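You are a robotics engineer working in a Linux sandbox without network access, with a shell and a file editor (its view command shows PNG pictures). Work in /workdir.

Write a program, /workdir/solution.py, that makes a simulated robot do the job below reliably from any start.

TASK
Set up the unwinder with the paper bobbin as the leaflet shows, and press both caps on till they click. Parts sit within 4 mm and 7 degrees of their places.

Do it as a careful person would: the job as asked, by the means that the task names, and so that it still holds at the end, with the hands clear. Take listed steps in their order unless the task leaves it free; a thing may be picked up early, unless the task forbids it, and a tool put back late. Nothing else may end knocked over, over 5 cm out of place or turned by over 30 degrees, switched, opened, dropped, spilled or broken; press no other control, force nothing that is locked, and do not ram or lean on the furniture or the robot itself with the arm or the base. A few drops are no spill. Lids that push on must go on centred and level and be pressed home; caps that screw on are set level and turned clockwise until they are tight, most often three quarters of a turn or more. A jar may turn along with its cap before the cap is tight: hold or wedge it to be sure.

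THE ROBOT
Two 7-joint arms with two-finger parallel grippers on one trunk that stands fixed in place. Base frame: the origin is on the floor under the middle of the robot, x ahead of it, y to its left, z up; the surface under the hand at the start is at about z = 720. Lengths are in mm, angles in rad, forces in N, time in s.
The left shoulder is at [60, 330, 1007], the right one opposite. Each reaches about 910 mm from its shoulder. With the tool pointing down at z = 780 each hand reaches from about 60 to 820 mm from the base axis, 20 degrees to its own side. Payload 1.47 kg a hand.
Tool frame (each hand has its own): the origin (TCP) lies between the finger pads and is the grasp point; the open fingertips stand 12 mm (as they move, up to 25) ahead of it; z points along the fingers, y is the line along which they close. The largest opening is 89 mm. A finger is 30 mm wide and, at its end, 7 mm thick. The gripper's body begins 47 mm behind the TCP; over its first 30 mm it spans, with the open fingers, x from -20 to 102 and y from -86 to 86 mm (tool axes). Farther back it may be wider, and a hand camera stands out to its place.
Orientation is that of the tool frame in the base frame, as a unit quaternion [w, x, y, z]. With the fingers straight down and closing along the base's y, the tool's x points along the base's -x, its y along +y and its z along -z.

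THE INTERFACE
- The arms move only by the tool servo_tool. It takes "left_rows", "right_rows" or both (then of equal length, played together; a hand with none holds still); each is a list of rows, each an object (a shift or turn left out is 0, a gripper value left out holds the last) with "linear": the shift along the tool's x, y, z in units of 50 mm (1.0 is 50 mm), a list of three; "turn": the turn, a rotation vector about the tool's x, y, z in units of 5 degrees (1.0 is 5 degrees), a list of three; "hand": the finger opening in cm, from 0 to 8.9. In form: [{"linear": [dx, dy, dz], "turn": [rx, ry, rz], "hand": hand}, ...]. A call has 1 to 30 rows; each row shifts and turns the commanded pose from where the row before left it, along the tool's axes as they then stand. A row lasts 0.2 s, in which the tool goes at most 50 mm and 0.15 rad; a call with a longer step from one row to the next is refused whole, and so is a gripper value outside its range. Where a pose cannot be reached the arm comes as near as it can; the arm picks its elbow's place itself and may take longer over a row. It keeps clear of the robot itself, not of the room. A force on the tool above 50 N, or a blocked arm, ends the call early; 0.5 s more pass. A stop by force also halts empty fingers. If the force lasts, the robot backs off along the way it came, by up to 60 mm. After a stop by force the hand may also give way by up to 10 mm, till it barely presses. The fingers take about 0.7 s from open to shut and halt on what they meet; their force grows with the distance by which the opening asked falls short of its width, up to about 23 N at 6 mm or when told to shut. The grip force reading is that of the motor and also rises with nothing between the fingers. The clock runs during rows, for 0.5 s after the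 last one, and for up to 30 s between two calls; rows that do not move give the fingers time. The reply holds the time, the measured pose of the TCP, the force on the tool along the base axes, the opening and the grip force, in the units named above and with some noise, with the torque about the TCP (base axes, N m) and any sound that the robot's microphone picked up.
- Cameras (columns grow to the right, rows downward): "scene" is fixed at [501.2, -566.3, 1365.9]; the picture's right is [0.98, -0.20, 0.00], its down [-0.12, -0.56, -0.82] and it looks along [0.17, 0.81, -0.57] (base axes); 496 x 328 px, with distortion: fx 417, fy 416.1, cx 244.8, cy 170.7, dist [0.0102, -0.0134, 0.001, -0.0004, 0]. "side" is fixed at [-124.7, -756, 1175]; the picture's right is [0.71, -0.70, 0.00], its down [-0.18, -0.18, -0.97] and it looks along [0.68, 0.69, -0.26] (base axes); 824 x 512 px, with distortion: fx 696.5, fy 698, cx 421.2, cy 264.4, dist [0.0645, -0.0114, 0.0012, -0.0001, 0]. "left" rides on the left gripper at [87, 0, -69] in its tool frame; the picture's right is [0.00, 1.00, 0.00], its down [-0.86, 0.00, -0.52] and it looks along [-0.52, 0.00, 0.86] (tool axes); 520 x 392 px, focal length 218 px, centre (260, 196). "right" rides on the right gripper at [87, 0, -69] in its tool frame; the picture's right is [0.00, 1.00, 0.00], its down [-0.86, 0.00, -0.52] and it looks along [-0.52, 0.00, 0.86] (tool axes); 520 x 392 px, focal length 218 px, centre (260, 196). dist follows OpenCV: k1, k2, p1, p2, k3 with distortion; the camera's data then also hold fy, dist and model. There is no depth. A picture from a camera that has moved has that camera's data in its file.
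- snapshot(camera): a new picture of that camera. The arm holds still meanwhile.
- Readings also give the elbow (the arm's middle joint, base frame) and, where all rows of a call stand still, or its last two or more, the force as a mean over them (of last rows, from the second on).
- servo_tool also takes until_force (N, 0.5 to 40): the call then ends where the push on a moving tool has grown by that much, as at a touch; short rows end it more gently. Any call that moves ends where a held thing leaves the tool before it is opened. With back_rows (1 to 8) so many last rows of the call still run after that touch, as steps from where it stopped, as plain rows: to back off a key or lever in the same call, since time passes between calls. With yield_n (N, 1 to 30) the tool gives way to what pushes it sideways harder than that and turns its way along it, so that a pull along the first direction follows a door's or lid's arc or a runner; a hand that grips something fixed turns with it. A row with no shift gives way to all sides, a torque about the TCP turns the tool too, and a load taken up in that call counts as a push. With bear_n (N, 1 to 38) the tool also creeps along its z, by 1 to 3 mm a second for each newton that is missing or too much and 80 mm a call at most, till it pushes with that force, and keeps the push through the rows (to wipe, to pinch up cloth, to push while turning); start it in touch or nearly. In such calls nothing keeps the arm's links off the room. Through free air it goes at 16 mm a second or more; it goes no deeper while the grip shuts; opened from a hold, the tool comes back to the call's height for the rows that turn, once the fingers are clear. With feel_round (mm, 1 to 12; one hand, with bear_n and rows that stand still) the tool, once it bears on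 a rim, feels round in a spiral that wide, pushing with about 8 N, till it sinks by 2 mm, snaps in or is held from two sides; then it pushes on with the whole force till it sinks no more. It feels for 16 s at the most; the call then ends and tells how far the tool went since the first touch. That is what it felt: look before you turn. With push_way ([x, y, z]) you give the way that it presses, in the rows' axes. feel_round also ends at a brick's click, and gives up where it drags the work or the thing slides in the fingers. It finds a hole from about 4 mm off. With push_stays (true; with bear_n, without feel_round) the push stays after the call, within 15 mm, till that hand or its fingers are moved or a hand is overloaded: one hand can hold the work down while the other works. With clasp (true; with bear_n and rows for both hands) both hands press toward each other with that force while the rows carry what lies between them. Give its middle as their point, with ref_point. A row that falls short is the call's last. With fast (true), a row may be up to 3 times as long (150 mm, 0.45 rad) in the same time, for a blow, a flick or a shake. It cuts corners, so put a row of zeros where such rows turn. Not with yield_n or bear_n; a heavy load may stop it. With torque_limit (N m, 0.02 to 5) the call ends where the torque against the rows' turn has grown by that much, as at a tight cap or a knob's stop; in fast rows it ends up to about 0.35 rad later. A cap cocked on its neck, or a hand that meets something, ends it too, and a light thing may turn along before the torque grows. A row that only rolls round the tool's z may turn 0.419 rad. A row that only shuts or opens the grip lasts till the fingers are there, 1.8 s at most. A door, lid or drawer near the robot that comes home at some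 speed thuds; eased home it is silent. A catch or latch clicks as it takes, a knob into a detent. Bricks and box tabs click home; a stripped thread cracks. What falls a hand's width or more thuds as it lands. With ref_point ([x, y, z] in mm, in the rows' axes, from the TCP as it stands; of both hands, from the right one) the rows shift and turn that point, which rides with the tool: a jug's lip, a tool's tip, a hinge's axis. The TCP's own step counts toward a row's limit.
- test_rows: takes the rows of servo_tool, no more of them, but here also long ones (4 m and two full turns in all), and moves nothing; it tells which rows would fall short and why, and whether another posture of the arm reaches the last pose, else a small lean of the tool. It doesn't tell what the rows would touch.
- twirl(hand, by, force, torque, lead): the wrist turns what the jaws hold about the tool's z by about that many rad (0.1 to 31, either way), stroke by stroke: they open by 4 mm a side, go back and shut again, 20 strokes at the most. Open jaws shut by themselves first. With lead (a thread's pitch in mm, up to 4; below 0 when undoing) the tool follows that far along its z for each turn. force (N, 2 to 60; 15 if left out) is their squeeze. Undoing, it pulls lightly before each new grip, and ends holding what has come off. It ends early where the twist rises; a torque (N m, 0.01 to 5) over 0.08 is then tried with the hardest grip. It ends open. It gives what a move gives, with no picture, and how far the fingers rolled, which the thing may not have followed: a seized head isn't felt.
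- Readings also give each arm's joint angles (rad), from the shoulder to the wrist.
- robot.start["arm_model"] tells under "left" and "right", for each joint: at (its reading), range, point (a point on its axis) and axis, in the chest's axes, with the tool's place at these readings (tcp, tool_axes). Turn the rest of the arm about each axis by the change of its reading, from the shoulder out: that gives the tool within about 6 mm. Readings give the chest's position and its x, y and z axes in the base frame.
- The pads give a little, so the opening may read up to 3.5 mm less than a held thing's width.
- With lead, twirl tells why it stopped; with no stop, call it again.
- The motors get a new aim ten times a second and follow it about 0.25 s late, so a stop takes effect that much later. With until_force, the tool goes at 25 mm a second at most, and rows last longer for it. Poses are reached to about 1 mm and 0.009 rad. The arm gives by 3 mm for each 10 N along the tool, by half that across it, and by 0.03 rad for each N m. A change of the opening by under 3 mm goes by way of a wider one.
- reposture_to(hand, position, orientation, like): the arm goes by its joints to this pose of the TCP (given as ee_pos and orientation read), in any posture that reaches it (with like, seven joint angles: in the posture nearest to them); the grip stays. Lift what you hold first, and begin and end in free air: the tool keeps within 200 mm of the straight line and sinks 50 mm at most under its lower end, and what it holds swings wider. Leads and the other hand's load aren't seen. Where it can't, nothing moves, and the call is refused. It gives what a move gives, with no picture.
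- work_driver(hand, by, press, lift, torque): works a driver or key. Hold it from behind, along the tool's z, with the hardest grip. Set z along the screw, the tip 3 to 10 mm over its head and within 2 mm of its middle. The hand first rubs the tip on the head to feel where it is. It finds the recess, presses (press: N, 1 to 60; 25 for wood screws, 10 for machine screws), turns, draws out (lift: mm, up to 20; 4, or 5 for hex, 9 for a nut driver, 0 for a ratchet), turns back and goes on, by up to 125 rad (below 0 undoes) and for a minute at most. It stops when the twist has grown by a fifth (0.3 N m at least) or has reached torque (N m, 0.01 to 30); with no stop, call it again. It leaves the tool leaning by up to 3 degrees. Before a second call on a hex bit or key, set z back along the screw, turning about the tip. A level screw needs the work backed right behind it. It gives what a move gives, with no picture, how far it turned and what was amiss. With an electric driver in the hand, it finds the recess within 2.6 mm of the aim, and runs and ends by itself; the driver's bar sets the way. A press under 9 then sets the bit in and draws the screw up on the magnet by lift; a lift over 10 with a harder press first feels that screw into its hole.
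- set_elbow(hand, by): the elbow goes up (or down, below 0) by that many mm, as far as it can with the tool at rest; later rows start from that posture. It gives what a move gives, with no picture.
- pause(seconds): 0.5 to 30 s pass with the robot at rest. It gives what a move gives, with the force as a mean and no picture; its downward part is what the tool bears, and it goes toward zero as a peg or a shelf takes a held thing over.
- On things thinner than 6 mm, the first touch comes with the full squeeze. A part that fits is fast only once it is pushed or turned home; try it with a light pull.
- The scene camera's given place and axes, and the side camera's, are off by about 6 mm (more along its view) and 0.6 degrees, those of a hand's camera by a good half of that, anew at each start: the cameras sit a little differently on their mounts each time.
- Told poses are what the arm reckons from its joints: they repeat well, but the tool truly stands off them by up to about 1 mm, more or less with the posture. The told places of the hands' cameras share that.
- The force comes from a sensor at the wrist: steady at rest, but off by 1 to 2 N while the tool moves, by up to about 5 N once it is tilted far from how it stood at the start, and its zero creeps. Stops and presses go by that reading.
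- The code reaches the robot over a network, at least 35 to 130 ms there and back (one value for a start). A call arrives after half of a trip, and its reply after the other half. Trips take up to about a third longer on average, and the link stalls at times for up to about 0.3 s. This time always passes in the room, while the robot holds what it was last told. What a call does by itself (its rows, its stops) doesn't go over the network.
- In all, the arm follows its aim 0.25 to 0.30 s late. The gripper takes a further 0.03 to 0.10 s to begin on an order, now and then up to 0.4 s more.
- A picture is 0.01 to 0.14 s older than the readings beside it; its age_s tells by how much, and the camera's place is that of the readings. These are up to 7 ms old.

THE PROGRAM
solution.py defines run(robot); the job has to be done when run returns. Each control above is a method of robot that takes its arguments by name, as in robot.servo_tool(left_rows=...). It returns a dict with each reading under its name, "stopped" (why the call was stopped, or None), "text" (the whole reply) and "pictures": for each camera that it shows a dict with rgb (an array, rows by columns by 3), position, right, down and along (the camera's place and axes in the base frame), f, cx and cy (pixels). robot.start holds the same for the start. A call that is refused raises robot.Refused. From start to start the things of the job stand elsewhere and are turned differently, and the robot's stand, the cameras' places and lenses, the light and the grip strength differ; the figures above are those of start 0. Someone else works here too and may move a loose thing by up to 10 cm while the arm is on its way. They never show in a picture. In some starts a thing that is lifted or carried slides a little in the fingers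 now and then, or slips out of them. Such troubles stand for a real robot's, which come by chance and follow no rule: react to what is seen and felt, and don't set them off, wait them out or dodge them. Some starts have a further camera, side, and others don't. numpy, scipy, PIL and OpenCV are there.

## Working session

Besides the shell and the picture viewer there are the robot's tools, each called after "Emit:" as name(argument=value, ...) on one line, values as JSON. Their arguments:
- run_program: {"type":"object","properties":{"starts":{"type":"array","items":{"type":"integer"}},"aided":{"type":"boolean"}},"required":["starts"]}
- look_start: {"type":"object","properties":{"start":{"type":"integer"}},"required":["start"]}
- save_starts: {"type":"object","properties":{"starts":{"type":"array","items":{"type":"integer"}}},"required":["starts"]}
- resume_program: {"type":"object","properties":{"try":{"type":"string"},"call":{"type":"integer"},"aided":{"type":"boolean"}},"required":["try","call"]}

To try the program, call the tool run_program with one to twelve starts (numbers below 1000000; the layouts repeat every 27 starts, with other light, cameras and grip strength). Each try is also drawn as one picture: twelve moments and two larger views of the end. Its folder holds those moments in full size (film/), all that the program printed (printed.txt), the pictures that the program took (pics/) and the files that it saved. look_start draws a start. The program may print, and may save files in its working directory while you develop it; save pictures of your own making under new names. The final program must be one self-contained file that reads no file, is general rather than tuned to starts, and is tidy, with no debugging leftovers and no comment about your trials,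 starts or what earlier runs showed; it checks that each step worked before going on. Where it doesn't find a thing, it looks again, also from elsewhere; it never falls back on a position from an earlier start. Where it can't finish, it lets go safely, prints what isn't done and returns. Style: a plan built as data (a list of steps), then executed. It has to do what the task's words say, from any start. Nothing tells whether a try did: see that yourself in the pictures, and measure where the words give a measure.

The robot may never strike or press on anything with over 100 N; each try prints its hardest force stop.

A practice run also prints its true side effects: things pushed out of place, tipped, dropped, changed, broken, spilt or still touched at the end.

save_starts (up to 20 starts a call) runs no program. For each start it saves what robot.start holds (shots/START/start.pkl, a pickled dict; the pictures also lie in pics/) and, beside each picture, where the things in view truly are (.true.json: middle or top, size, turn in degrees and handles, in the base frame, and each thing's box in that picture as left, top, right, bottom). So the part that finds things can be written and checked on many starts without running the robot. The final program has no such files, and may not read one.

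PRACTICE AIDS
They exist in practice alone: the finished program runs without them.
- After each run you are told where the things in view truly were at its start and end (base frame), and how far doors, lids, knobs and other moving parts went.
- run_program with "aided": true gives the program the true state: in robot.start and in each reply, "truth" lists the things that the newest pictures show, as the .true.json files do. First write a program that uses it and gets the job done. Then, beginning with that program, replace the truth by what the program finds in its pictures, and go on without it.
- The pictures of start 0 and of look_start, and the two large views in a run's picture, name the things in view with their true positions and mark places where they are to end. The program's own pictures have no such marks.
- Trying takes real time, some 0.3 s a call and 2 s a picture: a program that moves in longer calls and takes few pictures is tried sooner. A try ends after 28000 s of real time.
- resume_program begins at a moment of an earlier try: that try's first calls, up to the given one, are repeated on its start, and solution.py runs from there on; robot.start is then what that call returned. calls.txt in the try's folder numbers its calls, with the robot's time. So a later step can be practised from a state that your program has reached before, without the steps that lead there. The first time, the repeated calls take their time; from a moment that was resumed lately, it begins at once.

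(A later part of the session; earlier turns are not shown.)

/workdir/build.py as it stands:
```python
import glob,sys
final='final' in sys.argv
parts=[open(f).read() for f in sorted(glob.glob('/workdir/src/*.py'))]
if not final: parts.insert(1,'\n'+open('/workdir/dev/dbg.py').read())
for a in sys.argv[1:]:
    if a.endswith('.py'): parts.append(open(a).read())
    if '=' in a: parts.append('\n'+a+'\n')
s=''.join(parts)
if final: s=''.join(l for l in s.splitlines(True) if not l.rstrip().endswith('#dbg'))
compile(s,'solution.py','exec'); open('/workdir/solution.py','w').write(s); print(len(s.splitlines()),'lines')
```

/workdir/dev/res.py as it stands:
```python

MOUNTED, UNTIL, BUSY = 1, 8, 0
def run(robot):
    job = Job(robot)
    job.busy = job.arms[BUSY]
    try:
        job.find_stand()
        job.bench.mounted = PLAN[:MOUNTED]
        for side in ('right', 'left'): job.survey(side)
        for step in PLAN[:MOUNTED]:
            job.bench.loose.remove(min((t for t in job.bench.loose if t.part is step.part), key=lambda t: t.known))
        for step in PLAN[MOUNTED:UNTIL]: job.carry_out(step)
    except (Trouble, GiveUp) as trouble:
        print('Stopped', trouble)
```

```bash
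cd /workdir && sed -n 1,270p src/f_job.py
```

```text
# ---------------------------------------------------------------- the job

CLEAR = 980.0       # with its tool point at this height the empty hand clears everything on the bench
FAIR = 0.2          # the least fit that counts as a sighting
GOOD = 0.35         # and as a measurement
LOOKOUTS = {"left": 240, "right": -270}     # the y, in the stand's frame, of the bench on either side
SEARCHES = ((240, 0), (-30, 0), (-270, 0), (-60, 45), (110, -25), (-470, 0), (380, 20))     # y and slant
ANY_PITCH = (0, 25, 50, 70, 90)
AROUND = [(radius * math.sin(angle), 0, radius * math.cos(angle)) for radius, count in ((0, 1), (2.3, 6), (4.6, 10))
          for angle in np.arange(count) * 2 * math.pi / count]      # where a bore is felt for


class Job:
    def __init__(self, robot):
        self.left, self.right = self.arms = [Arm(robot, "left"), Arm(robot, "right")]
        self.bench = None
        self.busy = self.right  # the arm that is not parked
        self.held = None        # the part's pose in the tool's frame, while it is held

    # ------------------------------------------------------------ getting about

    def park(self):
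        y = self.left.stand[1, 3] + 250 if self.busy is self.left else -330
        self.travel(self.busy, shift(400, y, 1060) @ facing(15))

    def travel(self, arm, pose, opening=OPEN):
        """Takes the empty hand up, across and down to a pose, once the other one is out of the way."""
        if self.busy is not arm:
            self.park()
        self.busy = arm
        if arm.pose[2, 3] < CLEAR - 5:
            arm.move(arm.overhead(arm.aim, CLEAR))
        arm.swing(arm.overhead(pose, CLEAR))
        arm.move(pose, opening=opening)

    def withdraw(self, arm):
        """Feels the empty hand's way back along its fingers, to where there is room above it, and then up."""
        obstacles = self.bench.obstacles()

        def room(pose):
            return min(10, *(self.bench.room(shift(z=z) @ pose, arm.width, obstacles) for z in (0, 30, 60)))

        arm.feel(max((arm.aim @ shift(z=-back) for back in (40, 70, 20, 0)), key=room), 10, 5)
        arm.feel(raised(arm.aim, min(CLEAR, arm.aim[2, 3] + 60)), 10, 5)

    def look_from(self, arm, pose, opening=OPEN):
        self.travel(arm, pose, opening)
        return arm.look()

    # ------------------------------------------------------------ finding the stand

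    def find_stand(self):
        for arm in self.arms:
            y = arm.aim[1, 3]
            if abs(y) > 375:
                arm.move(shift(y=math.copysign(330, y) - y) @ arm.aim)
        for y in (200, 50, 300):
            overview = self.look_from(self.left, shift(550, y, 1060) @ facing(28))
            place = stand_guess(overview)
            if place is not None and self.measure_stand(self.left, standing(*place)):
                overview.mount = self.left.mount
                self.bench = Bench(self.left.stand, wall_beside(overview, self.left.stand))
                self.left.linkage.wall = self.bench.wall
                if any(self.measure_stand(self.right, self.bench.stand, extra) for extra in (0, 30)):
                    return
        raise GiveUp("the stand was not found")

    def measure_stand(self, arm, rough, extra=0):
        """Fixes where the stand is for this arm, and how its camera is mounted."""
        target, turned = carry(rough, (-25, -45, 80)), 0 if arm is self.left else 25
        poses = [arm.overhead(looking(target, distance + extra, facing(tilt, yaw + turned)), 890)
                 for tilt, yaw, distance in ((30, 0, 230), (60, 10, 215), (40, 50, 215), (20, 15, 205))]
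        views = [self.look_from(arm, poses[0])]
        for pose in poses[1:]:
            arm.move(pose)
            views.append(arm.look())
        place, mount, share = calibrate(views, place_of(rough)[:4])
        note('stand', arm.side, place, (inverse(MOUNT) @ mount)[:3, 3], share)  #dbg
        if share > 0.45:
            arm.stand, arm.mount = standing(*place), mount
        return share > 0.45

    # ------------------------------------------------------------ finding the parts

    def overlook(self, y, slant=0):
        """A view of the bench round that y of the stand's frame, and the middles of the squares in it."""
        arm = self.left if y > -50 else self.right
        pose = looking(carry(self.bench.stand, (-80, y, 0)), 360, turn(x=slant) @ facing(28))
        tiles = [carry(self.bench.stand, (x, y + dy, 0))[:2]
                 for x in range(-175, 245, 40) for dy in range(-220, 240, 40)]
        return self.look_from(arm, arm.overhead(pose, 0)), tiles

    def survey(self, side):
        """Notes where the parts wait on the tray on one side. The best likenesses are believed first."""
        bench, missing = self.bench, [step.part for step in PLAN if step.side == side]
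        view, tiles = self.overlook(LOOKOUTS[side])
        found = [(part, *sighting) for part in set(missing)
                 for sighting in locate(view, part, TRAY, tiles, attitudes(part, 45), bench.fixed())]
        for part, pose, quality in sorted(found, key=lambda entry: -entry[2]):
            if quality > FAIR: note('  cand', part.name, place_of(pose)[:4], quality)  #dbg
            if quality > FAIR and part in missing and bench.is_vacant(part, pose):
                missing.remove(part)
                bench.loose.append(Loose(part, pose))
        bench.loose.sort(key=lambda thing: -thing.pose[1, 3])
        bench.loose += [Loose(part, bench.stand @ shift(y=LOOKOUTS[side]), known=False) for part in missing]

    def sightings(self, thing):
        """Poses in which a part may lie: the one where it last was, then those from a search of the whole bench."""
        bench, part = self.bench, thing.part
        if not thing.aloft:
            yield thing.pose
        last = (inverse(bench.stand) @ thing.pose)[1, 3]
        for y, slant in sorted(SEARCHES, key=lambda entry: abs(entry[0] - last) + 5 * abs(entry[1])):
            view, tiles = self.overlook(y, slant)
            found = locate(view, part, TABLE + 4, tiles, attitudes(part, 90, ANY_PITCH), bench.obstacles())
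            note('  cand', part.name, *[(place_of(pose), round(quality, 2)) for pose, quality in found[:3]])  #dbg
            yield from (pose for pose, quality in found[:4] if quality > 0.15 and bench.is_vacant(part, pose))

    def hunt(self, thing):
        """Finds a part again, and makes it the next of its kind to be taken. A poor likeness is the last resort."""
        bench, examined, found, best = self.bench, [], None, FAIR
        for pose in self.sightings(thing):
            if sum(apart(pose, other) < 15 for other in examined) < (2 if apart(pose, thing.pose) < 15 else 1):
                examined.append(pose)
                seen, quality = self.examine(thing.part, pose)
                if quality > best and bench.is_vacant(thing.part, seen):
                    found, best = seen, quality
            if best > GOOD and not thing.doubted:
                break
        if found is None:
            raise GiveUp(f"the {thing.part.name} was not found")
        thing.pose, thing.known = found, True
        bench.loose.append(bench.loose.pop(bench.loose.index(thing)))

    def examine(self, part, pose):
        """Looks closely from several sides at what may be the part. Gives its pose and how well it fits."""
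        bench, others = self.bench, self.bench.obstacles()
        arms = self.arms if pose[1, 3] > 0 else self.arms[::-1]
        arm, tools = max(((arm, list(islice(bench.vantages(arm, part, pose), 4))) for arm in arms),
                         key=lambda entry: len(entry[1]))
        views = []
        for tool in tools:
            with suppress(Trouble):
                views.append(self.look_from(arm, tool))
        if len(views) < 2:
            return pose, 0.0
        guesses = [guess for view in views for guess in
                   search(view, part, TABLE + 4, round_about(pose), attitudes(part, 90, ANY_PITCH))[:3]]
        seen, quality = pin_down(views, part, [pose, *guesses], others)
        seen = right_way_round(views, part, seen)
        note('examine', part.name, len(views), place_of(seen), quality, 'true', true_miss(part, seen), true_tilt(part, seen), [round(hollowness(view, part, seen), 2) for view in views] if part.cap else '')  #dbg
        return seen, quality

    def inspect(self, way):
        """Measures a part from two sides, ending with the fingers before it. Gives its pose, or None."""
        arm, part, pose, bench = way.arm, way.thing.part, way.thing.pose, self.bench
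        hover, others = way.tool @ shift(z=-HOVER), bench.obstacles(way.thing)
        above = shift(z=20) @ hover
        asides = (looking(pose[:3, 3], 230, turn(*way_round) @ shift(*-hover[:3, 3]) @ hover)
                  for way_round in ((20, 0, 0), (0, -22, 0), (-20, 0, 0), (0, 22, 0)))
        aside = next((tool for tool in asides if bench.is_open(arm, tool, others, way.opening)
                      and bench.in_sight(part, pose, (tool @ MOUNT)[:3, 3])
                      and all(bench.room(on_way, way.opening, others) > 8 for on_way in between(tool, above, 20))),
                     shift(z=60) @ hover)
        views = [self.look_from(arm, aside, way.opening)]
        arm.move(above, hover)
        views.append(arm.look())
        if not any(bench.in_sight(part, pose, view.camera[:3, 3]) for view in views):
            return pose
        turns = attitudes(part, 90, (90 if way.thing.flat else 0,))
        guesses = search(views[1], part, way.thing.bottom, round_about(pose), turns)[:2]
        seen, quality = pin_down(views, part, [pose, *guesses], others)
        note('hover', part.name, arm.side, bearing(way.tool), way.roll, place_of(seen), (seen - pose)[:3, 3], turn_between(pose, aligned(seen, pose)), quality, 'true', true_miss(part, aligned(seen, pose)), np.array(way.grip.skew[3:]), way.grip.pose[:3, 3], way.grip.tilts[0])  #dbg
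        if part.cap: note('hollow', [round(hollowness(view, part, aligned(seen, pose)), 3) for view in views])  #dbg
        return right_way_round(views, part, aligned(seen, pose)) if quality > 0.75 * FAIR else None

    # ------------------------------------------------------------ choosing what to do

    def choose_way(self, step):
        """A way to take the step's part to its shaft, or else to move a part so that there will be one."""
        bench = self.bench
        for thing in [thing for thing in bench.loose if not thing.known]:
            self.hunt(thing)
        thing = [thing for thing in bench.loose if thing.part is step.part][-1]
        for bench.margin in MARGINS:
            way = bench.direct(self.arms, step, thing) or self.detour(step, thing)
            if way is not None:
                return way
        if thing.doubted:
            raise GiveUp(f"the {step.part.name} lies where no hand can take it")
        thing.known, thing.doubted = False, True
        return self.choose_way(step)

    def detour(self, step, thing):
        """A way to move a part that cannot be taken straight to its shaft, or one that hinders it; or None."""
        bench, arms = self.bench, self.arms
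        others = sorted((other for other in bench.loose if other is not thing),
                        key=lambda other: apart(other.pose, thing.pose))
        blockers = [other for other in others if bench.would_serve(arms, step, thing, other, shift(z=-1000))]
        for moved in [*blockers[:1], thing]:
            way = self.way_aside(moved, lambda rest: bench.would_serve(arms, step, thing, moved, rest))
            if way is not None:
                return way
        for moved in [thing] + [other for other in others if apart(other.pose, thing.pose) < 180]:
            way = self.way_aside(moved, lambda rest: min(apart(rest, thing.pose), apart(rest, bench.stand)) > 180)
            if way is not None:
                return way
        return None

    def way_aside(self, thing, serves):
        """A way to put a part down on a bare spot of the table such that serves(its pose there) holds, or None."""
        bench, part = self.bench, thing.part
        picks, last = bench.picks_to_move(self.arms, thing), (inverse(bench.stand) @ thing.pose)[1, 3]
        for y in sorted((240, -30, -300), key=lambda y: abs(y - last)) if picks else ():
            view, tiles = self.overlook(y)
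            spots = [tile + (0, dy) for tile in tiles for dy in (0, 20) if abs(tile[0] - bench.stand[0, 3]) < 125]
            spots = bare_spots(view, spots, max(min(part.radius, 33), part.length / 2) + 25, part, thing.pose)
            spots.sort(key=lambda tile: math.dist(tile, thing.pose[:2, 3]) + abs(tile[0] - bench.stand[0, 3] + 30))
            note('spots', y, len(spots), len(picks))  #dbg
            way = bench.aside(picks, spots, serves)
            if way is not None:
                return way
        return None

    # ------------------------------------------------------------ holding a part

    def pick(self, way):
        """Takes a part up. Gives False if it is gone, or lies so differently that another way must be chosen."""
        arm, thing, bench = way.arm, way.thing, self.bench
        expected, seen = thing.pose, self.inspect(way)
        thing.pose = expected if seen is None else seen
        thing.known = seen is not None and apart(seen, expected) < 8
        if not thing.known or np.linalg.norm(turn_between(seen, expected)) > 15:
            return False
        way.place = seen @ inverse(expected) @ way.place
        if (lowest(way.tool, way.opening) < TABLE - 2.5
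                or bench.room(way.tool, way.opening, bench.obstacles(thing)) < bench.margin - 3):
            return False
        arm.move(way.tool @ shift(z=-45))
        unladen = arm.force[2]
        short = arm.feel(way.tool, 5, 3)
        if short > (3.5 if thing.flat else np.clip(thing.part.radius - 7.5, 3.5, 8)):
            arm.move(way.tool @ shift(z=-HOVER), step=10)
            raise Trouble("the fingers met something on their way to it")
        arm.move(shift(z=-way.grip.sink) @ arm.aim @ shift(z=-1.0 if short > 2 else 0.0))
        self.held, thing.known = inverse(arm.pose) @ way.place, False
        arm.grip(way.grip.shut)
        note('gripped', arm.width, way.grip.width, (inverse(way.tool) @ arm.pose)[:3, 3])  #dbg
        self.check_grip(way)
        out = way.out @ arm.aim
        arm.move(out, shift(z=12) @ out, step=4)
        if unladen - arm.force[2] > thing.part.weight + 1.5:
            raise Trouble("something else comes up with it")
        arm.move(shift(z=45) @ out, step=10)
        return True

    def check_grip(self, way):
        """A part that is only to be moved may sit in the fingers in any way."""
        if not (way.arm.width > 4 if way.spot is not None else -4 < way.arm.width - way.grip.width < 2):
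            raise Lost("it is not between the fingers")

    def measure_held(self, way, least=2.2):
        """Finds out how the part sits in the fingers, and how well it is seen. Smaller changes are not believed."""
        arm, part = way.arm, way.thing.part
        self.check_grip(way)
        expected = arm.pose @ self.held
        seen, quality = seen_in_hand(arm.look(), part, expected, way.grip.on_faces, self.bench.fixed())
        mouth = shift(y=part.length / 2)
```

```bash
cd /workdir && sed -n 271,520p src/f_job.py
```

```text
        note('in hand', (inverse(expected) @ seen)[:3, 3], turn_between(expected, seen), quality, 'true', true_miss(part, expected))  #dbg
        if quality > GOOD and apart(seen @ mouth, expected @ mouth) > least:
            self.held = inverse(arm.pose) @ seen
        return quality

    def bring(self, way, goal, short):
        """Carries the held part toward a tool pose, and stops that far above it if it comes from above."""
        arm = way.arm
        corners = self.bench.route(arm, way.thing.part, self.held, arm.aim, goal)
        way.thing.pose = corners[1] @ self.held
        note('route', corners[0][2, 3] - arm.aim[2, 3], corners[-1][2, 3] - goal[2, 3])  #dbg
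        maybe_drop(self, way, corners, goal)  #dbg
        arm.move(*corners, shift(z=min(short, corners[-1][2, 3] - goal[2, 3])) @ goal, step=25)
        arm.lift_elbow()
        self.check_grip(way)

    def put_down(self, way, spot, rest):
        """Lets the held part go at one pose, from which it comes to rest at the other."""
        self.bring(way, spot @ inverse(self.held), 25)
        self.measure_held(way, 0)
        tool = spot @ inverse(self.held)
        if way.arm.feel(shift(z=10) @ tool, 5, 3) < 3:
            way.arm.feel(shift(z=-6) @ tool, 3, 1.5)
        note('down', (way.arm.pose - tool)[:3, 3], way.arm.force)  #dbg
        way.thing.pose = rest
        self.let_go(way)

    def let_go(self, way):
        arm = way.arm
        out = shift(*(arm.aim @ self.held)[:3, 1] * -way.grip.back_off) @ arm.aim
        self.held = None
        arm.grip(arm.width + min(6.5, way.grip.slack))
        arm.move(out, step=6)
        arm.retreat(RETREAT)

    # ------------------------------------------------------------ putting it on

    def on_shaft(self, step, way, face):
        """The tool's pose that has the held part on the shaft's line, with its leading face at that y."""
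        return way.arm.stand @ step.place(face) @ turn(y=-way.roll) @ inverse(self.held)

    def face(self, step, arm):
        """The y of the held part's leading face."""
        return carry(inverse(arm.stand) @ arm.pose @ self.held, (0, step.part.length / 2, 0))[1]

    def offer(self, step, way):
        """Carries the part to just before the tip of its shaft."""
        if self.measure_held(way) < FAIR and sum(other.thing is way.thing for other in self.bench.tried) < 3:
            raise Trouble("it does not sit in the fingers as it should")
        goal = self.on_shaft(step, way, step.shaft.tip - BEFORE_TIP)
        self.bring(way, goal, 15)
        if apart(way.arm.aim, goal) > 1:
            if way.arm.feel(goal, 6, 5) > 4:
                raise Trouble("something is in the way before the shaft")
            way.arm.rest()
        way.thing.pose = goal @ self.held
        self.measure_held(way)

    def get_over(self, step, way, ledge):
        """Gets the part's bore over an edge of the shaft, feeling round if it does not go at once."""
        arm, held = way.arm, self.held
        for offset in AROUND:
            self.held = held @ shift(*offset)
            arm.move(self.on_shaft(step, way, ledge - 5), step=5)
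            for force in (5, 9):
                arm.push(ledge + 8 - self.face(step, arm), force, 1.5)
                note('enter', ledge, np.array(offset), force, self.face(step, arm) - ledge, arm.force)  #dbg
                if self.face(step, arm) > ledge + 4.5:
                    return
            arm.move(arm.along(ledge - 5 - self.face(step, arm)), step=5)
            self.check_grip(way)
        self.held = held
        raise Trouble("it does not go on to the shaft")

    def slide(self, step, arm, short):
        """Slides the held part up to its seat, or to that far before it, or at least till the shaft bears it."""
        goal = step.seat - short
        for force in (6, 9, 12, 15):
            arm.push(goal - self.face(step, arm) + (0 if short else force), force, 2.5)
            note('slide', step.part.name, force, self.face(step, arm) - goal, arm.force)  #dbg
            if self.face(step, arm) > step.seat + 4.5:
                raise Trouble("it has missed the shaft")
            if self.face(step, arm) > goal - 2:
                return
        if self.face(step, arm) - step.part.length / 2 < step.shaft.tip + 3:
            raise Trouble("it sticks on the shaft")

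    def regrip(self, step, way):
        """Takes a part on its shaft nearer to its rim, where the fingers pass what it is to lie against."""
        arm, face = way.arm, self.face(step, way.arm)
        arm.grip(way.grip.width + 3.2)
        self.held = inverse(step.regrip.pose)
        arm.move(self.on_shaft(step, way, face), step=3)
        arm.grip(0)
        self.check_grip(way)

    def seat(self, step, way):
        """Takes the part along its shaft as far as the fingers can go."""
        arm = way.arm
        for ledge in step.ledges:
            self.get_over(step, way, ledge)
        if step.part.cap:
            self.snap_on(arm, lambda: step.seat - self.face(step, arm))
        else:
            self.slide(step, arm, step.short * way.grip.on_faces)
        if step.regrip and way.grip.on_faces:
            self.regrip(step, way)
            self.slide(step, arm, 0)

    def snap_on(self, arm, remaining):
        """Presses a cap till it clicks. remaining() tells how far it still has to go."""
        for force in (8, 14, 20, 28):
            if not arm.clicked and remaining() > -5:
                arm.push(remaining() + force, force, 1.5)
                note('snap', force, remaining(), arm.force, arm.clicked)  #dbg
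        if not arm.clicked:
            raise Trouble("it does not click")

    def take_back(self, step, way):
        """Draws the held part off its shaft and lays it where it came from."""
        arm = way.arm
        if apart(arm.pose, way.tool) < 40:
            arm.feel(way.tool, 4, 3)
            return
        x, y, z = (inverse(arm.stand @ step.place(step.shaft.tip - BEFORE_TIP)) @ arm.pose @ self.held)[:3, 3]
        if math.hypot(x, z) < 15 and y > 0 and arm.push(-y, 15, 4) > 4:
            raise Trouble("it sticks on the shaft")
        spot = shift(*way.out[:2, 3]) @ way.place
        self.put_down(way, spot, spot)

    def push_home(self, step, short):
        """Pushes a part that hangs that far before its seat home, with the fingertips beside its bore."""
        width = 0 if step.part.cap else step.part.bore + 6

        def tool(arm, roll, face):
            return arm.stand @ step.place(face) @ turn(y=-roll) @ corner(-step.part.length / 2, -2, 20, width)

        options = product(sorted(self.arms, key=lambda arm: arm is not self.busy), (25, 35, 45, 15))
        _, (arm, roll) = choose((0.25 + arm.linkage.play(tool(arm, roll, step.seat)), (arm, roll))
                                for arm, roll in options)
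        start, home = tool(arm, roll, step.seat - short - 10), tool(arm, roll, step.seat)
        away = shift(*(arm.stand @ turn(y=-roll))[:3, 2] * 50) @ start
        self.travel(arm, away, width)
        try:
            if arm.feel(start, 6, 5) > 4:
                raise Trouble("the fingers met something before it")
            arm.push(short + 20, 8, 2)
            note('push', (inverse(home) @ arm.pose)[:3, 3])  #dbg
            if step.part.cap:
                self.snap_on(arm, lambda: (home - arm.pose)[:3, 3] @ arm.stand[:3, 1])
        finally:
            arm.move(arm.along(min(0, (start - arm.aim)[:3, 3] @ arm.stand[:3, 1])), away, step=15)

    def shortfall(self, step):
        """How far before its seat a part is seen on its shaft; None if it is not seen there."""
        arm = self.busy
        seated = arm.stand @ step.place(step.seat)
        for slant, tips in ((None, [0]), (20, [0, -14, 14]), (-10, [0, -14, 14])):
            starts = [(0, -y, 0, tip, 0, 0) for y in np.arange(0, step.seat - step.shaft.tip, 3) for tip in tips]
            view = arm.look() if slant is None else self.look_from(
                arm, looking(seated[:3, 3], 190 + step.part.radius, turn(x=slant) @ facing(45)))
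            seen, quality = refit(view, step.part, seated, (0.5, 5, 0.5, 2, 0.01, 2), starts, self.bench.fixed())
            note('seated', step.part.name, (inverse(seated) @ seen)[:3, 3], turn_between(seated, seen), quality)  #dbg
            if quality > GOOD:
                return -(inverse(seated) @ seen)[1, 3]
        return None

    def is_home(self, step):
        """Makes sure that a part on its shaft is at its seat. Gives False if it is not on the shaft."""
        for _ in range(4):
            short = self.shortfall(step)
            if short is None:
                return False
            if any(arm.clicked for arm in self.arms) if step.part.cap else short < 2.8:
                return True
            self.push_home(step, max(short, 0))
        raise GiveUp(f"the {step.part.name} does not go home")

    # ------------------------------------------------------------ working through the plan

    def attempt(self, step, way):
        """Does what the way says."""
        if not self.pick(way):
            return
        if way.spot is not None:
            self.put_down(way, way.spot, way.rest)
            self.bench.tried.append(way)
            return
        for arm in self.arms:
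            arm.clicked = False
        self.offer(step, way)
        self.seat(step, way)
        self.let_go(way)

    def recover(self, step, way, trouble):
        """Leaves the hand empty and free after something went wrong."""
        print(f"{step.part.name}: {trouble}")
        note('TROUBLE', trouble)  #dbg
        arm = self.busy
        if way is not None:
            self.bench.tried.append(way)
            way.thing.known = False
        with suppress(Trouble):
            if self.held is not None and arm.width > 2:
                self.take_back(step, way)
        with suppress(Trouble):
            if self.held is not None and arm.width > 2:
                arm.grip(arm.width + min(6, way.grip.slack))
        self.held = None
        with suppress(Trouble):
            self.withdraw(arm)

    def carry_out(self, step):
        bench = self.bench
        for _ in range(25):
            way = None
            astray = [thing for thing in bench.loose if thing.part is step.part and thing.aloft and not thing.known]
            try:
                if astray and self.is_home(step):
                    bench.loose.remove(astray[-1])
                    bench.mounted.append(step)
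                    return
                way = self.choose_way(step)
                self.attempt(step, way)
            except Trouble as trouble:
                self.recover(step, way, trouble)
        raise GiveUp(f"the {step.part.name} could not be put on")

    def run(self):
        self.find_stand()
        for side in ("right", "left"):
            self.survey(side)
        for step in PLAN:
            self.carry_out(step)


def run(robot):
    job = Job(robot)
    try:
        job.run()
    except (Trouble, GiveUp) as trouble:
        note('GIVE UP', trouble)  #dbg
        done = job.bench.mounted if job.bench else []
        print(f"Stopped: {trouble}. Not put on: {', '.join(step.part.name for step in PLAN if step not in done)}.")
    if job.bench is not None:
        with suppress(Trouble):
            job.park()
```

```bash
cd /workdir && cp -r src src_046 && python3 build.py final && python3 dev/lint.py; python3 build.py dev/res.py "MOUNTED,UNTIL,BUSY=4,5,0"
```

```text
1831 lines
1934 lines
```

Emit:
resume_program(try="runs/039_start279", call=221, aided=true)

```text
start 279: the program ran to its end; ended at 1531 s after 654 calls; force stops 0; side effects: none; picture: runs/046_start279/film.png
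truly, at the start (base frame, mm): brake disc middle [659.0, 229.0, 752.0], turned -156.0 degrees; side flange middle [732.0, 299.0, 787.0], turned -156.0 degrees; wooden hub middle [610.0, -226.0, 746.0], turned -120.0 degrees; paper bobbin middle [740.0, -235.0, 777.0], turned -120.0 degrees; side flange middle [760.0, 235.0, 787.0], turned -156.0 degrees; guide roller middle [608.0, 207.0, 740.0], turned -156.0 degrees; axle cap middle [662.0, -308.0, 742.0], turned 79.0 degrees; pin cap middle [598.0, -305.0, 738.0], turned -49.0 degrees; bobbin cradle middle [684.0, -263.0, 730.0], turned -92.0 degrees
truly, at the end (base frame, mm): side flange middle [705.0, -12.0, 824.0], turned 0.0 degrees; wooden hub middle [705.0, 15.0, 825.0], turned 0.0 degrees; paper bobbin middle [705.0, 16.0, 823.0], turned 0.0 degrees; side flange middle [705.0, 42.0, 825.0], turned 0.0 degrees; guide roller middle [608.0, 208.0, 740.0], turned 24.0 degrees; axle cap middle [662.0, -308.0, 742.0], turned 76.0 degrees; pin cap middle [597.0, -305.0, 738.0], turned -47.0 degrees; bobbin cradle middle [684.0, -263.0, 730.0], turned -92.0 degrees; leaflet middle [988.0, -42.0, 853.0], turned -81.0 degrees; flange rack middle [700.0, 249.0, 739.0], turned -66.0 degrees
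side flange: the fingers met something on their way to it
side flange: the fingers met something on their way to it
```

```bash
cd /workdir && python3 build.py final && python3 dev/lint.py; cp solution.py dev/final_047.txt; grep -n "dbg\|note(\|log_" solution.py | head
```

```text
1831 lines
```

Emit:
run_program(starts=[284,285,286,287,288,289,290,291,292,293,294,295])

```text
start 284: the program ran to its end; ended at 422 s after 201 calls; force stops 0; side effects: none; picture: runs/047_start284/film.png
truly, at the start (base frame, mm): brake disc middle [661.0, 474.0, 752.0], turned 180.0 degrees; side flange middle [756.0, 508.0, 787.0], turned 180.0 degrees; wooden hub middle [591.0, -30.0, 746.0], turned -116.0 degrees; paper bobbin middle [721.0, -29.0, 777.0], turned -116.0 degrees; side flange middle [755.0, 438.0, 787.0], turned 180.0 degrees; guide roller middle [606.0, 474.0, 740.0], turned 180.0 degrees; axle cap middle [650.0, -108.0, 742.0], turned 84.0 degrees; pin cap middle [585.0, -111.0, 738.0], turned -44.0 degrees; bobbin cradle middle [667.0, -62.0, 730.0], turned -87.0 degrees
truly, at the end (base frame, mm): brake disc middle [686.0, 299.0, 752.0], turned 178.0 degrees; side flange middle [756.0, 508.0, 787.0], turned -109.0 degrees; wooden hub middle [591.0, -30.0, 746.0], turned -116.0 degrees; paper bobbin middle [721.0, -29.0, 777.0], turned -116.0 degrees; side flange middle [694.0, 618.0, 780.0], turned 30.0 degrees; guide roller middle [606.0, 474.0, 740.0], turned -108.0 degrees; axle cap middle [650.0, -108.0, 742.0], turned 84.0 degrees; pin cap middle [585.0, -111.0, 738.0], turned -44.0 degrees; orange packet middle [655.0, -350.0, 728.0], turned -6.0 degrees; brown mailer left front ear middle [566.0, -547.0, 721.0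], turned to -0.0 degrees (shut 90.0, open 0.0); brown mailer left inner wall middle [645.0, -478.0, 721.0], turned to 0.0 degrees (shut 90.0, open 0.0)
truly, parts that move: brown mailer left front ear turns from 90 (shut) to 0 (open) degrees: -0 at the start, -0 to -0 on the way, -0 at the end; brown mailer left inner wall turns from 90 (shut) to 0 (open) degrees: 0 at the start, 0 to 0 on the way, 0 at the end; brown mailer left wall top turns from 90 (shut) to 0 (open) degrees: 0 at the start, 0 to 0 on the way, 0 at the end; brown mailer left outer wall turns from 90 (shut) to 0 (open) degrees: -0 at the start, -0 to -0 on the way, -0 at the end; brown mailer left back ear turns from 90 (shut) to 0 (open) degrees: 0 at the start, 0 to 0 on the way, 0 at the end; brown mailer left lid wing turns from 90 (shut) to 0 (open) degrees: 0 at the start, 0 to 0 on the way, 0 at the end; brown mailer back wall turns from 90 (shut) to 0 (open) degrees: -0 at the start, -0 to -0 on the way, -0 at the end
brake disc: it slipped out of the fingers
Stopped: the brake disc lies where no hand can take it. Not put on: brake disc, side flange, wooden hub, paper bobbin, side flange, axle cap, guide roller, pin cap.

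start 285: the program ran to its end; ended at 717 s after 405 calls; force stops 0; side effects: none; picture: runs/047_start285/film.png
truly, at the start (base frame, mm): brake disc middle [622.0, 373.0, 752.0], turned 180.0 degrees; side flange middle [717.0, 408.0, 787.0], turned 180.0 degrees; wooden hub middle [590.0, -213.0, 746.0], turned -97.0 degrees; paper bobbin middle [713.0, -170.0, 777.0], turned -97.0 degrees; side flange middle [717.0, 338.0, 787.0], turned 180.0 degrees; guide roller middle [567.0, 374.0, 740.0], turned 180.0 degrees; axle cap middle [671.0, -269.0, 742.0], turned 103.0 degrees; pin cap middle [610.0, -291.0, 738.0], turned -26.0 degrees; bobbin cradle middle [673.0, -218.0, 730.0], turned -68.0 degrees
truly, at the end (base frame, mm): brake disc middle [705.0, 101.0, 824.0], turned 0.0 degrees; side flange middle [705.0, 38.0, 824.0], turned 180.0 degrees; wooden hub middle [705.0, 65.0, 825.0], turned 0.0 degrees; paper bobbin middle [705.0, 66.0, 823.0], turned 180.0 degrees; side flange middle [705.0, 92.0, 825.0], turned 0.0 degrees; guide roller middle [613.0, 65.0, 782.0], turned 0.0 degrees; axle cap middle [705.0, 22.0, 825.0], turned 0.0 degrees; pin cap middle [613.0, 25.0, 782.0], turned 0.0 degrees; flange rack middle [667.0, 373.0, 739.0], turned -90.0 degrees; bobbin cradle middle [673.0, -218.0, 730.0], turned -68.0 degrees
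truly, parts that move: brown mailer left inner wall turns from 90 (shut) to 0 (open) degrees: 0 at the start, 0 to 0 on the way, 0 at the end; brown mailer left wall top turns from 90 (shut) to 0 (open) degrees: 0 at the start, 0 to 0 on the way, 0 at the end; brown mailer left outer wall turns from 90 (shut) to 0 (open) degrees: -0 at the start, -0 to -0 on the way, -0 at the end; brown mailer left back ear turns from 90 (shut) to 0 (open) degrees: 0 at the start, 0 to 0 on the way, 0 at the end; brown mailer left front ear turns from 90 (shut) to 0 (open) degrees: -0 at the start, -0 to -0 on the way, -0 at the end
side flange: it slipped out of the fingers

start 286: the program ran to its end; ended at 489 s after 280 calls; force stops 0; side effects: none; picture: runs/047_start286/film.png
truly, at the start (base frame, mm): brake disc middle [679.0, 304.0, 752.0], turned 156.0 degrees; side flange middle [780.0, 297.0, 787.0], turned 156.0 degrees; wooden hub middle [650.0, -82.0, 746.0], turned -138.0 degrees; paper bobbin middle [771.0, -130.0, 777.0], turned -138.0 degrees; side flange middle [751.0, 233.0, 787.0], turned 156.0 degrees; guide roller middle [629.0, 326.0, 740.0], turned 156.0 degrees; axle cap middle [675.0, -177.0, 742.0], turned 62.0 degrees; pin cap middle [614.0, -154.0, 738.0], turned -67.0 degrees; bobbin cradle middle [709.0, -140.0, 730.0], turned -109.0 degrees
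truly, at the end (base frame, mm): brake disc middle [705.0, 51.0, 824.0], turned 0.0 degrees; side flange middle [705.0, -12.0, 824.0], turned 0.0 degrees; wooden hub middle [705.0, 15.0, 824.0], turned 0.0 degrees; paper bobbin middle [705.0, 16.0, 823.0], turned 0.0 degrees; side flange middle [705.0, 42.0, 825.0], turned 0.0 degrees; guide roller middle [613.0, 15.0, 782.0], turned 0.0 degrees; axle cap middle [705.0, -28.0, 825.0], turned 0.0 degrees; pin cap middle [613.0, -25.0, 782.0], turned 0.0 degrees

start 287: the program ran to its end; ended at 610 s after 339 calls; force stops 0; side effects: none; picture: runs/047_start287/film.png
truly, at the start (base frame, mm): brake disc middle [715.0, 367.0, 752.0], turned 156.0 degrees; side flange middle [816.0, 361.0, 787.0], turned 156.0 degrees; wooden hub middle [594.0, -117.0, 746.0], turned -88.0 degrees; paper bobbin middle [709.0, -56.0, 777.0], turned -88.0 degrees; side flange middle [788.0, 297.0, 787.0], turned 156.0 degrees; guide roller middle [665.0, 389.0, 740.0], turned 156.0 degrees; axle cap middle [683.0, -160.0, 742.0], turned 111.0 degrees; pin cap middle [626.0, -191.0, 738.0], turned -17.0 degrees; bobbin cradle middle [677.0, -110.0, 730.0], turned -60.0 degrees; flange rack middle [756.0, 349.0, 739.0], turned -114.0 degrees
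truly, at the end (base frame, mm): brake disc middle [705.0, 151.0, 825.0], turned 0.0 degrees; side flange middle [705.0, 88.0, 824.0], turned 180.0 degrees; wooden hub middle [705.0, 115.0, 824.0], turned 0.0 degrees; paper bobbin middle [705.0, 116.0, 824.0], turned -180.0 degrees; side flange middle [705.0, 142.0, 824.0], turned 180.0 degrees; guide roller middle [613.0, 115.0, 782.0], turned 0.0 degrees; axle cap middle [705.0, 72.0, 825.0], turned 0.0 degrees; pin cap middle [613.0, 75.0, 782.0], turned 0.0 degrees; orange packet middle [655.0, -450.0, 728.0], turned -6.0 degrees
truly, parts that move: brown mailer left inner wall turns from 90 (shut) to 0 (open) degrees: 0 at the start, 0 to 0 on the way, 0 at the end; brown mailer left wall top turns from 90 (shut) to 0 (open) degrees: 0 at the start, 0 to 0 on the way, 0 at the end; brown mailer left outer wall turns from 90 (shut) to 0 (open) degrees: -0 at the start, -0 to -0 on the way, -0 at the end; brown mailer left back ear turns from 90 (shut) to 0 (open) degrees: 0 at the start, 0 to 0 on the way, 0 at the end
side flange: it is not between the fingers
axle cap: it slipped out of the fingers

start 288: the program ran to its end; ended at 488 s after 280 calls; force stops 0; side effects: none; picture: runs/047_start288/film.png
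truly, at the start (base frame, mm): brake disc middle [627.0, 246.0, 752.0], turned -175.0 degrees; side flange middle [719.0, 290.0, 787.0], turned -175.0 degrees; wooden hub middle [611.0, -190.0, 746.0], turned -113.0 degrees; paper bobbin middle [741.0, -183.0, 777.0], turned -113.0 degrees; side flange middle [725.0, 220.0, 787.0], turned -175.0 degrees; guide roller middle [573.0, 241.0, 740.0], turned -175.0 degrees; axle cap middle [673.0, -265.0, 742.0], turned 87.0 degrees; pin cap middle [608.0, -270.0, 738.0], turned -42.0 degrees; bobbin cradle middle [689.0, -218.0, 730.0], turned -85.0 degrees
truly, at the end (base frame, mm): brake disc middle [705.0, 101.0, 824.0], turned 0.0 degrees; side flange middle [705.0, 38.0, 824.0], turned 0.0 degrees; wooden hub middle [705.0, 65.0, 824.0], turned 0.0 degrees; paper bobbin middle [705.0, 66.0, 823.0], turned 0.0 degrees; side flange middle [705.0, 92.0, 825.0], turned 0.0 degrees; guide roller middle [613.0, 65.0, 782.0], turned 0.0 degrees; axle cap middle [705.0, 22.0, 825.0], turned 0.0 degrees; pin cap middle [613.0, 25.0, 782.0], turned 0.0 degrees; flange rack middle [672.0, 251.0, 739.0], turned -85.0 degrees
truly, parts that move: brown mailer left inner wall turns from 90 (shut) to 0 (open) degrees: 0 at the start, 0 to 0 on the way, 0 at the end

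start 289: the program ran to its end; ended at 493 s after 284 calls; force stops 0; side effects: none; picture: runs/047_start289/film.png
truly, at the start (base frame, mm): brake disc middle [697.0, 461.0, 752.0], turned -179.0 degrees; side flange middle [791.0, 498.0, 787.0], turned -179.0 degrees; wooden hub middle [614.0, 54.0, 746.0], turned -143.0 degrees; paper bobbin middle [730.0, -5.0, 777.0], turned -143.0 degrees; side flange middle [792.0, 428.0, 787.0], turned -179.0 degrees; guide roller middle [642.0, 460.0, 740.0], turned -179.0 degrees; axle cap middle [630.0, -43.0, 742.0], turned 56.0 degrees; pin cap middle [571.0, -14.0, 738.0], turned -72.0 degrees; bobbin cradle middle [667.0, -9.0, 730.0], turned -115.0 degrees
truly, at the end (base frame, mm): brake disc middle [705.0, 201.0, 825.0], turned 0.0 degrees; side flange middle [705.0, 138.0, 824.0], turned 180.0 degrees; wooden hub middle [705.0, 165.0, 824.0], turned 0.0 degrees; paper bobbin middle [705.0, 166.0, 823.0], turned 0.0 degrees; side flange middle [705.0, 192.0, 825.0], turned 0.0 degrees; guide roller middle [613.0, 165.0, 782.0], turned 0.0 degrees; axle cap middle [705.0, 122.0, 825.0], turned 0.0 degrees; pin cap middle [613.0, 125.0, 782.0], turned 0.0 degrees; orange packet middle [655.0, -400.0, 728.0], turned -6.0 degrees
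truly, parts that move: brown mailer left inner wall turns from 90 (shut) to 0 (open) degrees: 0 at the start, 0 to 0 on the way, 0 at the end

start 290: the program ran to its end; ended at 458 s after 263 calls; force stops 0; side effects: none; picture: runs/047_start290/film.png
truly, at the start (base frame, mm): brake disc middle [615.0, 432.0, 752.0], turned -178.0 degrees; side flange middle [709.0, 470.0, 787.0], turned -178.0 degrees; wooden hub middle [616.0, 38.0, 746.0], turned -140.0 degrees; paper bobbin middle [735.0, -14.0, 777.0], turned -140.0 degrees; side flange middle [711.0, 400.0, 787.0], turned -178.0 degrees; guide roller middle [560.0, 430.0, 740.0], turned -178.0 degrees; axle cap middle [637.0, -57.0, 742.0], turned 60.0 degrees; pin cap middle [577.0, -33.0, 738.0], turned -69.0 degrees; flange rack middle [660.0, 433.0, 739.0], turned -88.0 degrees
truly, at the end (base frame, mm): brake disc middle [705.0, 201.0, 824.0], turned 0.0 degrees; side flange middle [705.0, 138.0, 825.0], turned 0.0 degrees; wooden hub middle [705.0, 165.0, 824.0], turned 0.0 degrees; paper bobbin middle [705.0, 166.0, 823.0], turned 0.0 degrees; side flange middle [705.0, 192.0, 825.0], turned 0.0 degrees; guide roller middle [613.0, 165.0, 782.0], turned 0.0 degrees; axle cap middle [705.0, 122.0, 825.0], turned 0.0 degrees; pin cap middle [613.0, 125.0, 782.0], turned 0.0 degrees; orange packet middle [655.0, -400.0, 728.0], turned -6.0 degrees; flange rack middle [660.0, 433.0, 739.0], turned -88.0 degrees

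start 291: the program ran to its end; ended at 1030 s after 569 calls; force stops 0; side effects: none; picture: runs/047_start291/film.png
truly, at the start (base frame, mm): brake disc middle [609.0, 328.0, 752.0], turned 178.0 degrees; side flange middle [705.0, 360.0, 787.0], turned 178.0 degrees; wooden hub middle [687.0, -113.0, 746.0], turned -141.0 degrees; paper bobbin middle [805.0, -167.0, 777.0], turned -141.0 degrees; side flange middle [703.0, 290.0, 787.0], turned 178.0 degrees; guide roller middle [554.0, 330.0, 740.0], turned 178.0 degrees; axle cap middle [707.0, -209.0, 742.0], turned 59.0 degrees; pin cap middle [647.0, -183.0, 738.0], turned -69.0 degrees; bobbin cradle middle [743.0, -174.0, 730.0], turned -112.0 degrees; flange rack middle [654.0, 326.0, 739.0], turned -92.0 degrees
truly, at the end (base frame, mm): brake disc middle [705.0, 51.0, 824.0], turned 0.0 degrees; side flange middle [705.0, -12.0, 825.0], turned 0.0 degrees; wooden hub middle [705.0, 15.0, 824.0], turned 0.0 degrees; paper bobbin middle [705.0, 16.0, 823.0], turned -180.0 degrees; side flange middle [705.0, 42.0, 825.0], turned 0.0 degrees; guide roller middle [163.0, 12.0, 58.0], turned 0.0 degrees; axle cap middle [705.0, -28.0, 825.0], turned 0.0 degrees; pin cap middle [647.0, -183.0, 739.0], turned -24.0 degrees; flange rack middle [654.0, 326.0, 739.0], turned -92.0 degrees
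truly, parts that move: brown mailer left inner wall turns from 90 (shut) to 0 (open) degrees: 0 at the start, 0 to 0 on the way, 0 at the end; brown mailer left wall top turns from 90 (shut) to 0 (open) degrees: 0 at the start, 0 to 0 on the way, 0 at the end; brown mailer left outer wall turns from 90 (shut) to 0 (open) degrees: -0 at the start, -0 to -0 on the way, -0 at the end; brown mailer left front ear turns from 90 (shut) to 0 (open) degrees: -0 at the start, -0 to -0 on the way, -0 at the end; brown mailer left back ear turns from 90 (shut) to 0 (open) degrees: 0 at the start, 0 to 0 on the way, 0 at the end; brown mailer left lid wing turns from 90 (shut) to 0 (open) degrees: 0 at the start, 0 to 0 on the way, 0 at the end; brown mailer front wall turns from 90 (shut) to 0 (open) degrees: 0 at the start, 0 to 0 on the way, 0 at the end; brown mailer back wall turns from 90 (shut) to 0 (open) degrees: -0 at the start, -0 to -0 on the way, -0 at the end
guide roller: it slipped out of the fingers
Stopped: the guide roller lies where no hand can take it. Not put on: guide roller, pin cap.

start 292: the program ran to its end; ended at 648 s after 371 calls; force stops 0; side effects: none; picture: runs/047_start292/film.png
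truly, at the start (base frame, mm): brake disc middle [650.0, 365.0, 752.0], turned 177.0 degrees; side flange middle [746.0, 396.0, 787.0], turned 177.0 degrees; wooden hub middle [664.0, 6.0, 746.0], turned -116.0 degrees; paper bobbin middle [794.0, 6.0, 777.0], turned -116.0 degrees; side flange middle [743.0, 326.0, 787.0], turned 177.0 degrees; guide roller middle [595.0, 368.0, 740.0], turned 177.0 degrees; axle cap middle [722.0, -73.0, 742.0], turned 84.0 degrees; pin cap middle [657.0, -75.0, 738.0], turned -45.0 degrees; brown mailer left front ear middle [566.0, -597.0, 721.0], turned to -0.0 degrees (shut 90.0, open 0.0); brown mailer front wall middle [565.0, -700.0, 721.0], turned to 0.0 degrees (shut 90.0, open 0.0); brown mailer left inner wall middle [645.0, -528.0, 721.0], turned to 0.0 degrees (shut 90.0, open 0.0); brown mailer left wall top middle [645.0, -558.0, 721.0], turned to 0.0 degrees (shut 90.0, open 0.0); brown mailer left outer wall middle [645.0, -589.0, 721.0], turned to -0.0 degrees (shut 90.0, open 0.0); orange packet middle [655.0, -400.0, 728.0], turned -6.0 degrees; brown mailer middle [645.0, -700.0, 721.0], turned -90.0 degrees
truly, at the end (base frame, mm): brake disc middle [705.0, 201.0, 824.0], turned 0.0 degrees; side flange middle [705.0, 138.0, 824.0], turned -180.0 degrees; wooden hub middle [705.0, 165.0, 825.0], turned 0.0 degrees; paper bobbin middle [705.0, 166.0, 823.0], turned -180.0 degrees; side flange middle [705.0, 192.0, 825.0], turned -180.0 degrees; guide roller middle [613.0, 165.0, 782.0], turned 0.0 degrees; axle cap middle [705.0, 122.0, 825.0], turned 0.0 degrees; pin cap middle [613.0, 125.0, 782.0], turned 0.0 degrees; orange packet middle [655.0, -400.0, 728.0], turned -6.0 degrees
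truly, parts that move: brown mailer left front ear turns from 90 (shut) to 0 (open) degrees: -0 at the start, -0 to -0 on the way, -0 at the end; brown mailer front wall turns from 90 (shut) to 0 (open) degrees: 0 at the start, 0 to 0 on the way, 0 at the end; brown mailer left inner wall turns from 90 (shut) to 0 (open) degrees: 0 at the start, 0 to 0 on the way, 0 at the end; brown mailer left wall top turns from 90 (shut) to 0 (open) degrees: 0 at the start, 0 to 0 on the way, 0 at the end; brown mailer left outer wall turns from 90 (shut) to 0 (open) degrees: -0 at the start, -0 to -0 on the way, -0 at the end; brown mailer left back ear turns from 90 (shut) to 0 (open) degrees: 0 at the start, 0 to 0 on the way, 0 at the end
side flange: it is not between the fingers
side flange: it slipped out of the fingers

start 293: the program ran to its end; ended at 490 s after 270 calls; force stops 0; side effects: none; picture: runs/047_start293/film.png
truly, at the start (base frame, mm): brake disc middle [661.0, 404.0, 752.0], turned -154.0 degrees; side flange middle [731.0, 477.0, 787.0], turned -154.0 degrees; wooden hub middle [586.0, -46.0, 746.0], turned -132.0 degrees; paper bobbin middle [711.0, -82.0, 777.0], turned -132.0 degrees; side flange middle [761.0, 414.0, 787.0], turned -154.0 degrees; guide roller middle [611.0, 380.0, 740.0], turned -154.0 degrees; axle cap middle [620.0, -138.0, 742.0], turned 67.0 degrees; pin cap middle [557.0, -121.0, 738.0], turned -61.0 degrees; bobbin cradle middle [651.0, -98.0, 730.0], turned -104.0 degrees
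truly, at the end (base frame, mm): brake disc middle [705.0, 201.0, 825.0], turned 0.0 degrees; side flange middle [705.0, 138.0, 825.0], turned 0.0 degrees; wooden hub middle [705.0, 165.0, 824.0], turned 0.0 degrees; paper bobbin middle [705.0, 166.0, 823.0], turned 0.0 degrees; side flange middle [705.0, 192.0, 825.0], turned 0.0 degrees; guide roller middle [613.0, 165.0, 782.0], turned 0.0 degrees; axle cap middle [705.0, 122.0, 825.0], turned 0.0 degrees; pin cap middle [613.0, 125.0, 782.0], turned 0.0 degrees; orange packet middle [655.0, -400.0, 728.0], turned -6.0 degrees

start 294: the program ran to its end; ended at 582 s after 315 calls; force stops 0; side effects: none; picture: runs/047_start294/film.png
truly, at the start (base frame, mm): brake disc middle [628.0, 253.0, 752.0], turned -167.0 degrees; side flange middle [713.0, 309.0, 787.0], turned -167.0 degrees; wooden hub middle [602.0, -136.0, 746.0], turned -100.0 degrees; paper bobbin middle [727.0, -100.0, 777.0], turned -100.0 degrees; side flange middle [729.0, 240.0, 787.0], turned -167.0 degrees; guide roller middle [575.0, 241.0, 740.0], turned -167.0 degrees; axle cap middle [680.0, -196.0, 742.0], turned 100.0 degrees; pin cap middle [618.0, -216.0, 738.0], turned -29.0 degrees
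truly, at the end (base frame, mm): brake disc middle [705.0, 52.0, 824.0], turned -180.0 degrees; side flange middle [705.0, -11.0, 824.0], turned -180.0 degrees; wooden hub middle [705.0, 16.0, 824.0], turned 0.0 degrees; paper bobbin middle [705.0, 16.0, 823.0], turned 0.0 degrees; side flange middle [705.0, 43.0, 825.0], turned 0.0 degrees; guide roller middle [613.0, 15.0, 782.0], turned 0.0 degrees; axle cap middle [705.0, -28.0, 825.0], turned 0.0 degrees; pin cap middle [613.0, -25.0, 782.0], turned 0.0 degrees; flange rack middle [672.0, 263.0, 739.0], turned -77.0 degrees

start 295: the program ran to its end; ended at 460 s after 264 calls; force stops 0; side effects: none; picture: runs/047_start295/film.png
truly, at the start (base frame, mm): brake disc middle [694.0, 485.0, 752.0], turned 149.0 degrees; side flange middle [794.0, 466.0, 787.0], turned 149.0 degrees; wooden hub middle [695.0, 49.0, 746.0], turned -137.0 degrees; paper bobbin middle [817.0, 3.0, 777.0], turned -137.0 degrees; side flange middle [758.0, 406.0, 787.0], turned 149.0 degrees; guide roller middle [647.0, 513.0, 740.0], turned 149.0 degrees; axle cap middle [722.0, -46.0, 742.0], turned 63.0 degrees; pin cap middle [660.0, -24.0, 738.0], turned -66.0 degrees; bobbin cradle middle [755.0, -8.0, 730.0], turned -108.0 degrees
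truly, at the end (base frame, mm): brake disc middle [705.0, 201.0, 825.0], turned -180.0 degrees; side flange middle [705.0, 138.0, 825.0], turned 180.0 degrees; wooden hub middle [705.0, 165.0, 824.0], turned 0.0 degrees; paper bobbin middle [705.0, 166.0, 823.0], turned 180.0 degrees; side flange middle [705.0, 192.0, 825.0], turned 0.0 degrees; guide roller middle [613.0, 165.0, 782.0], turned 0.0 degrees; axle cap middle [705.0, 122.0, 825.0], turned 0.0 degrees; pin cap middle [613.0, 125.0, 782.0], turned 0.0 degrees; orange packet middle [655.0, -400.0, 728.0], turned -6.0 degrees
```

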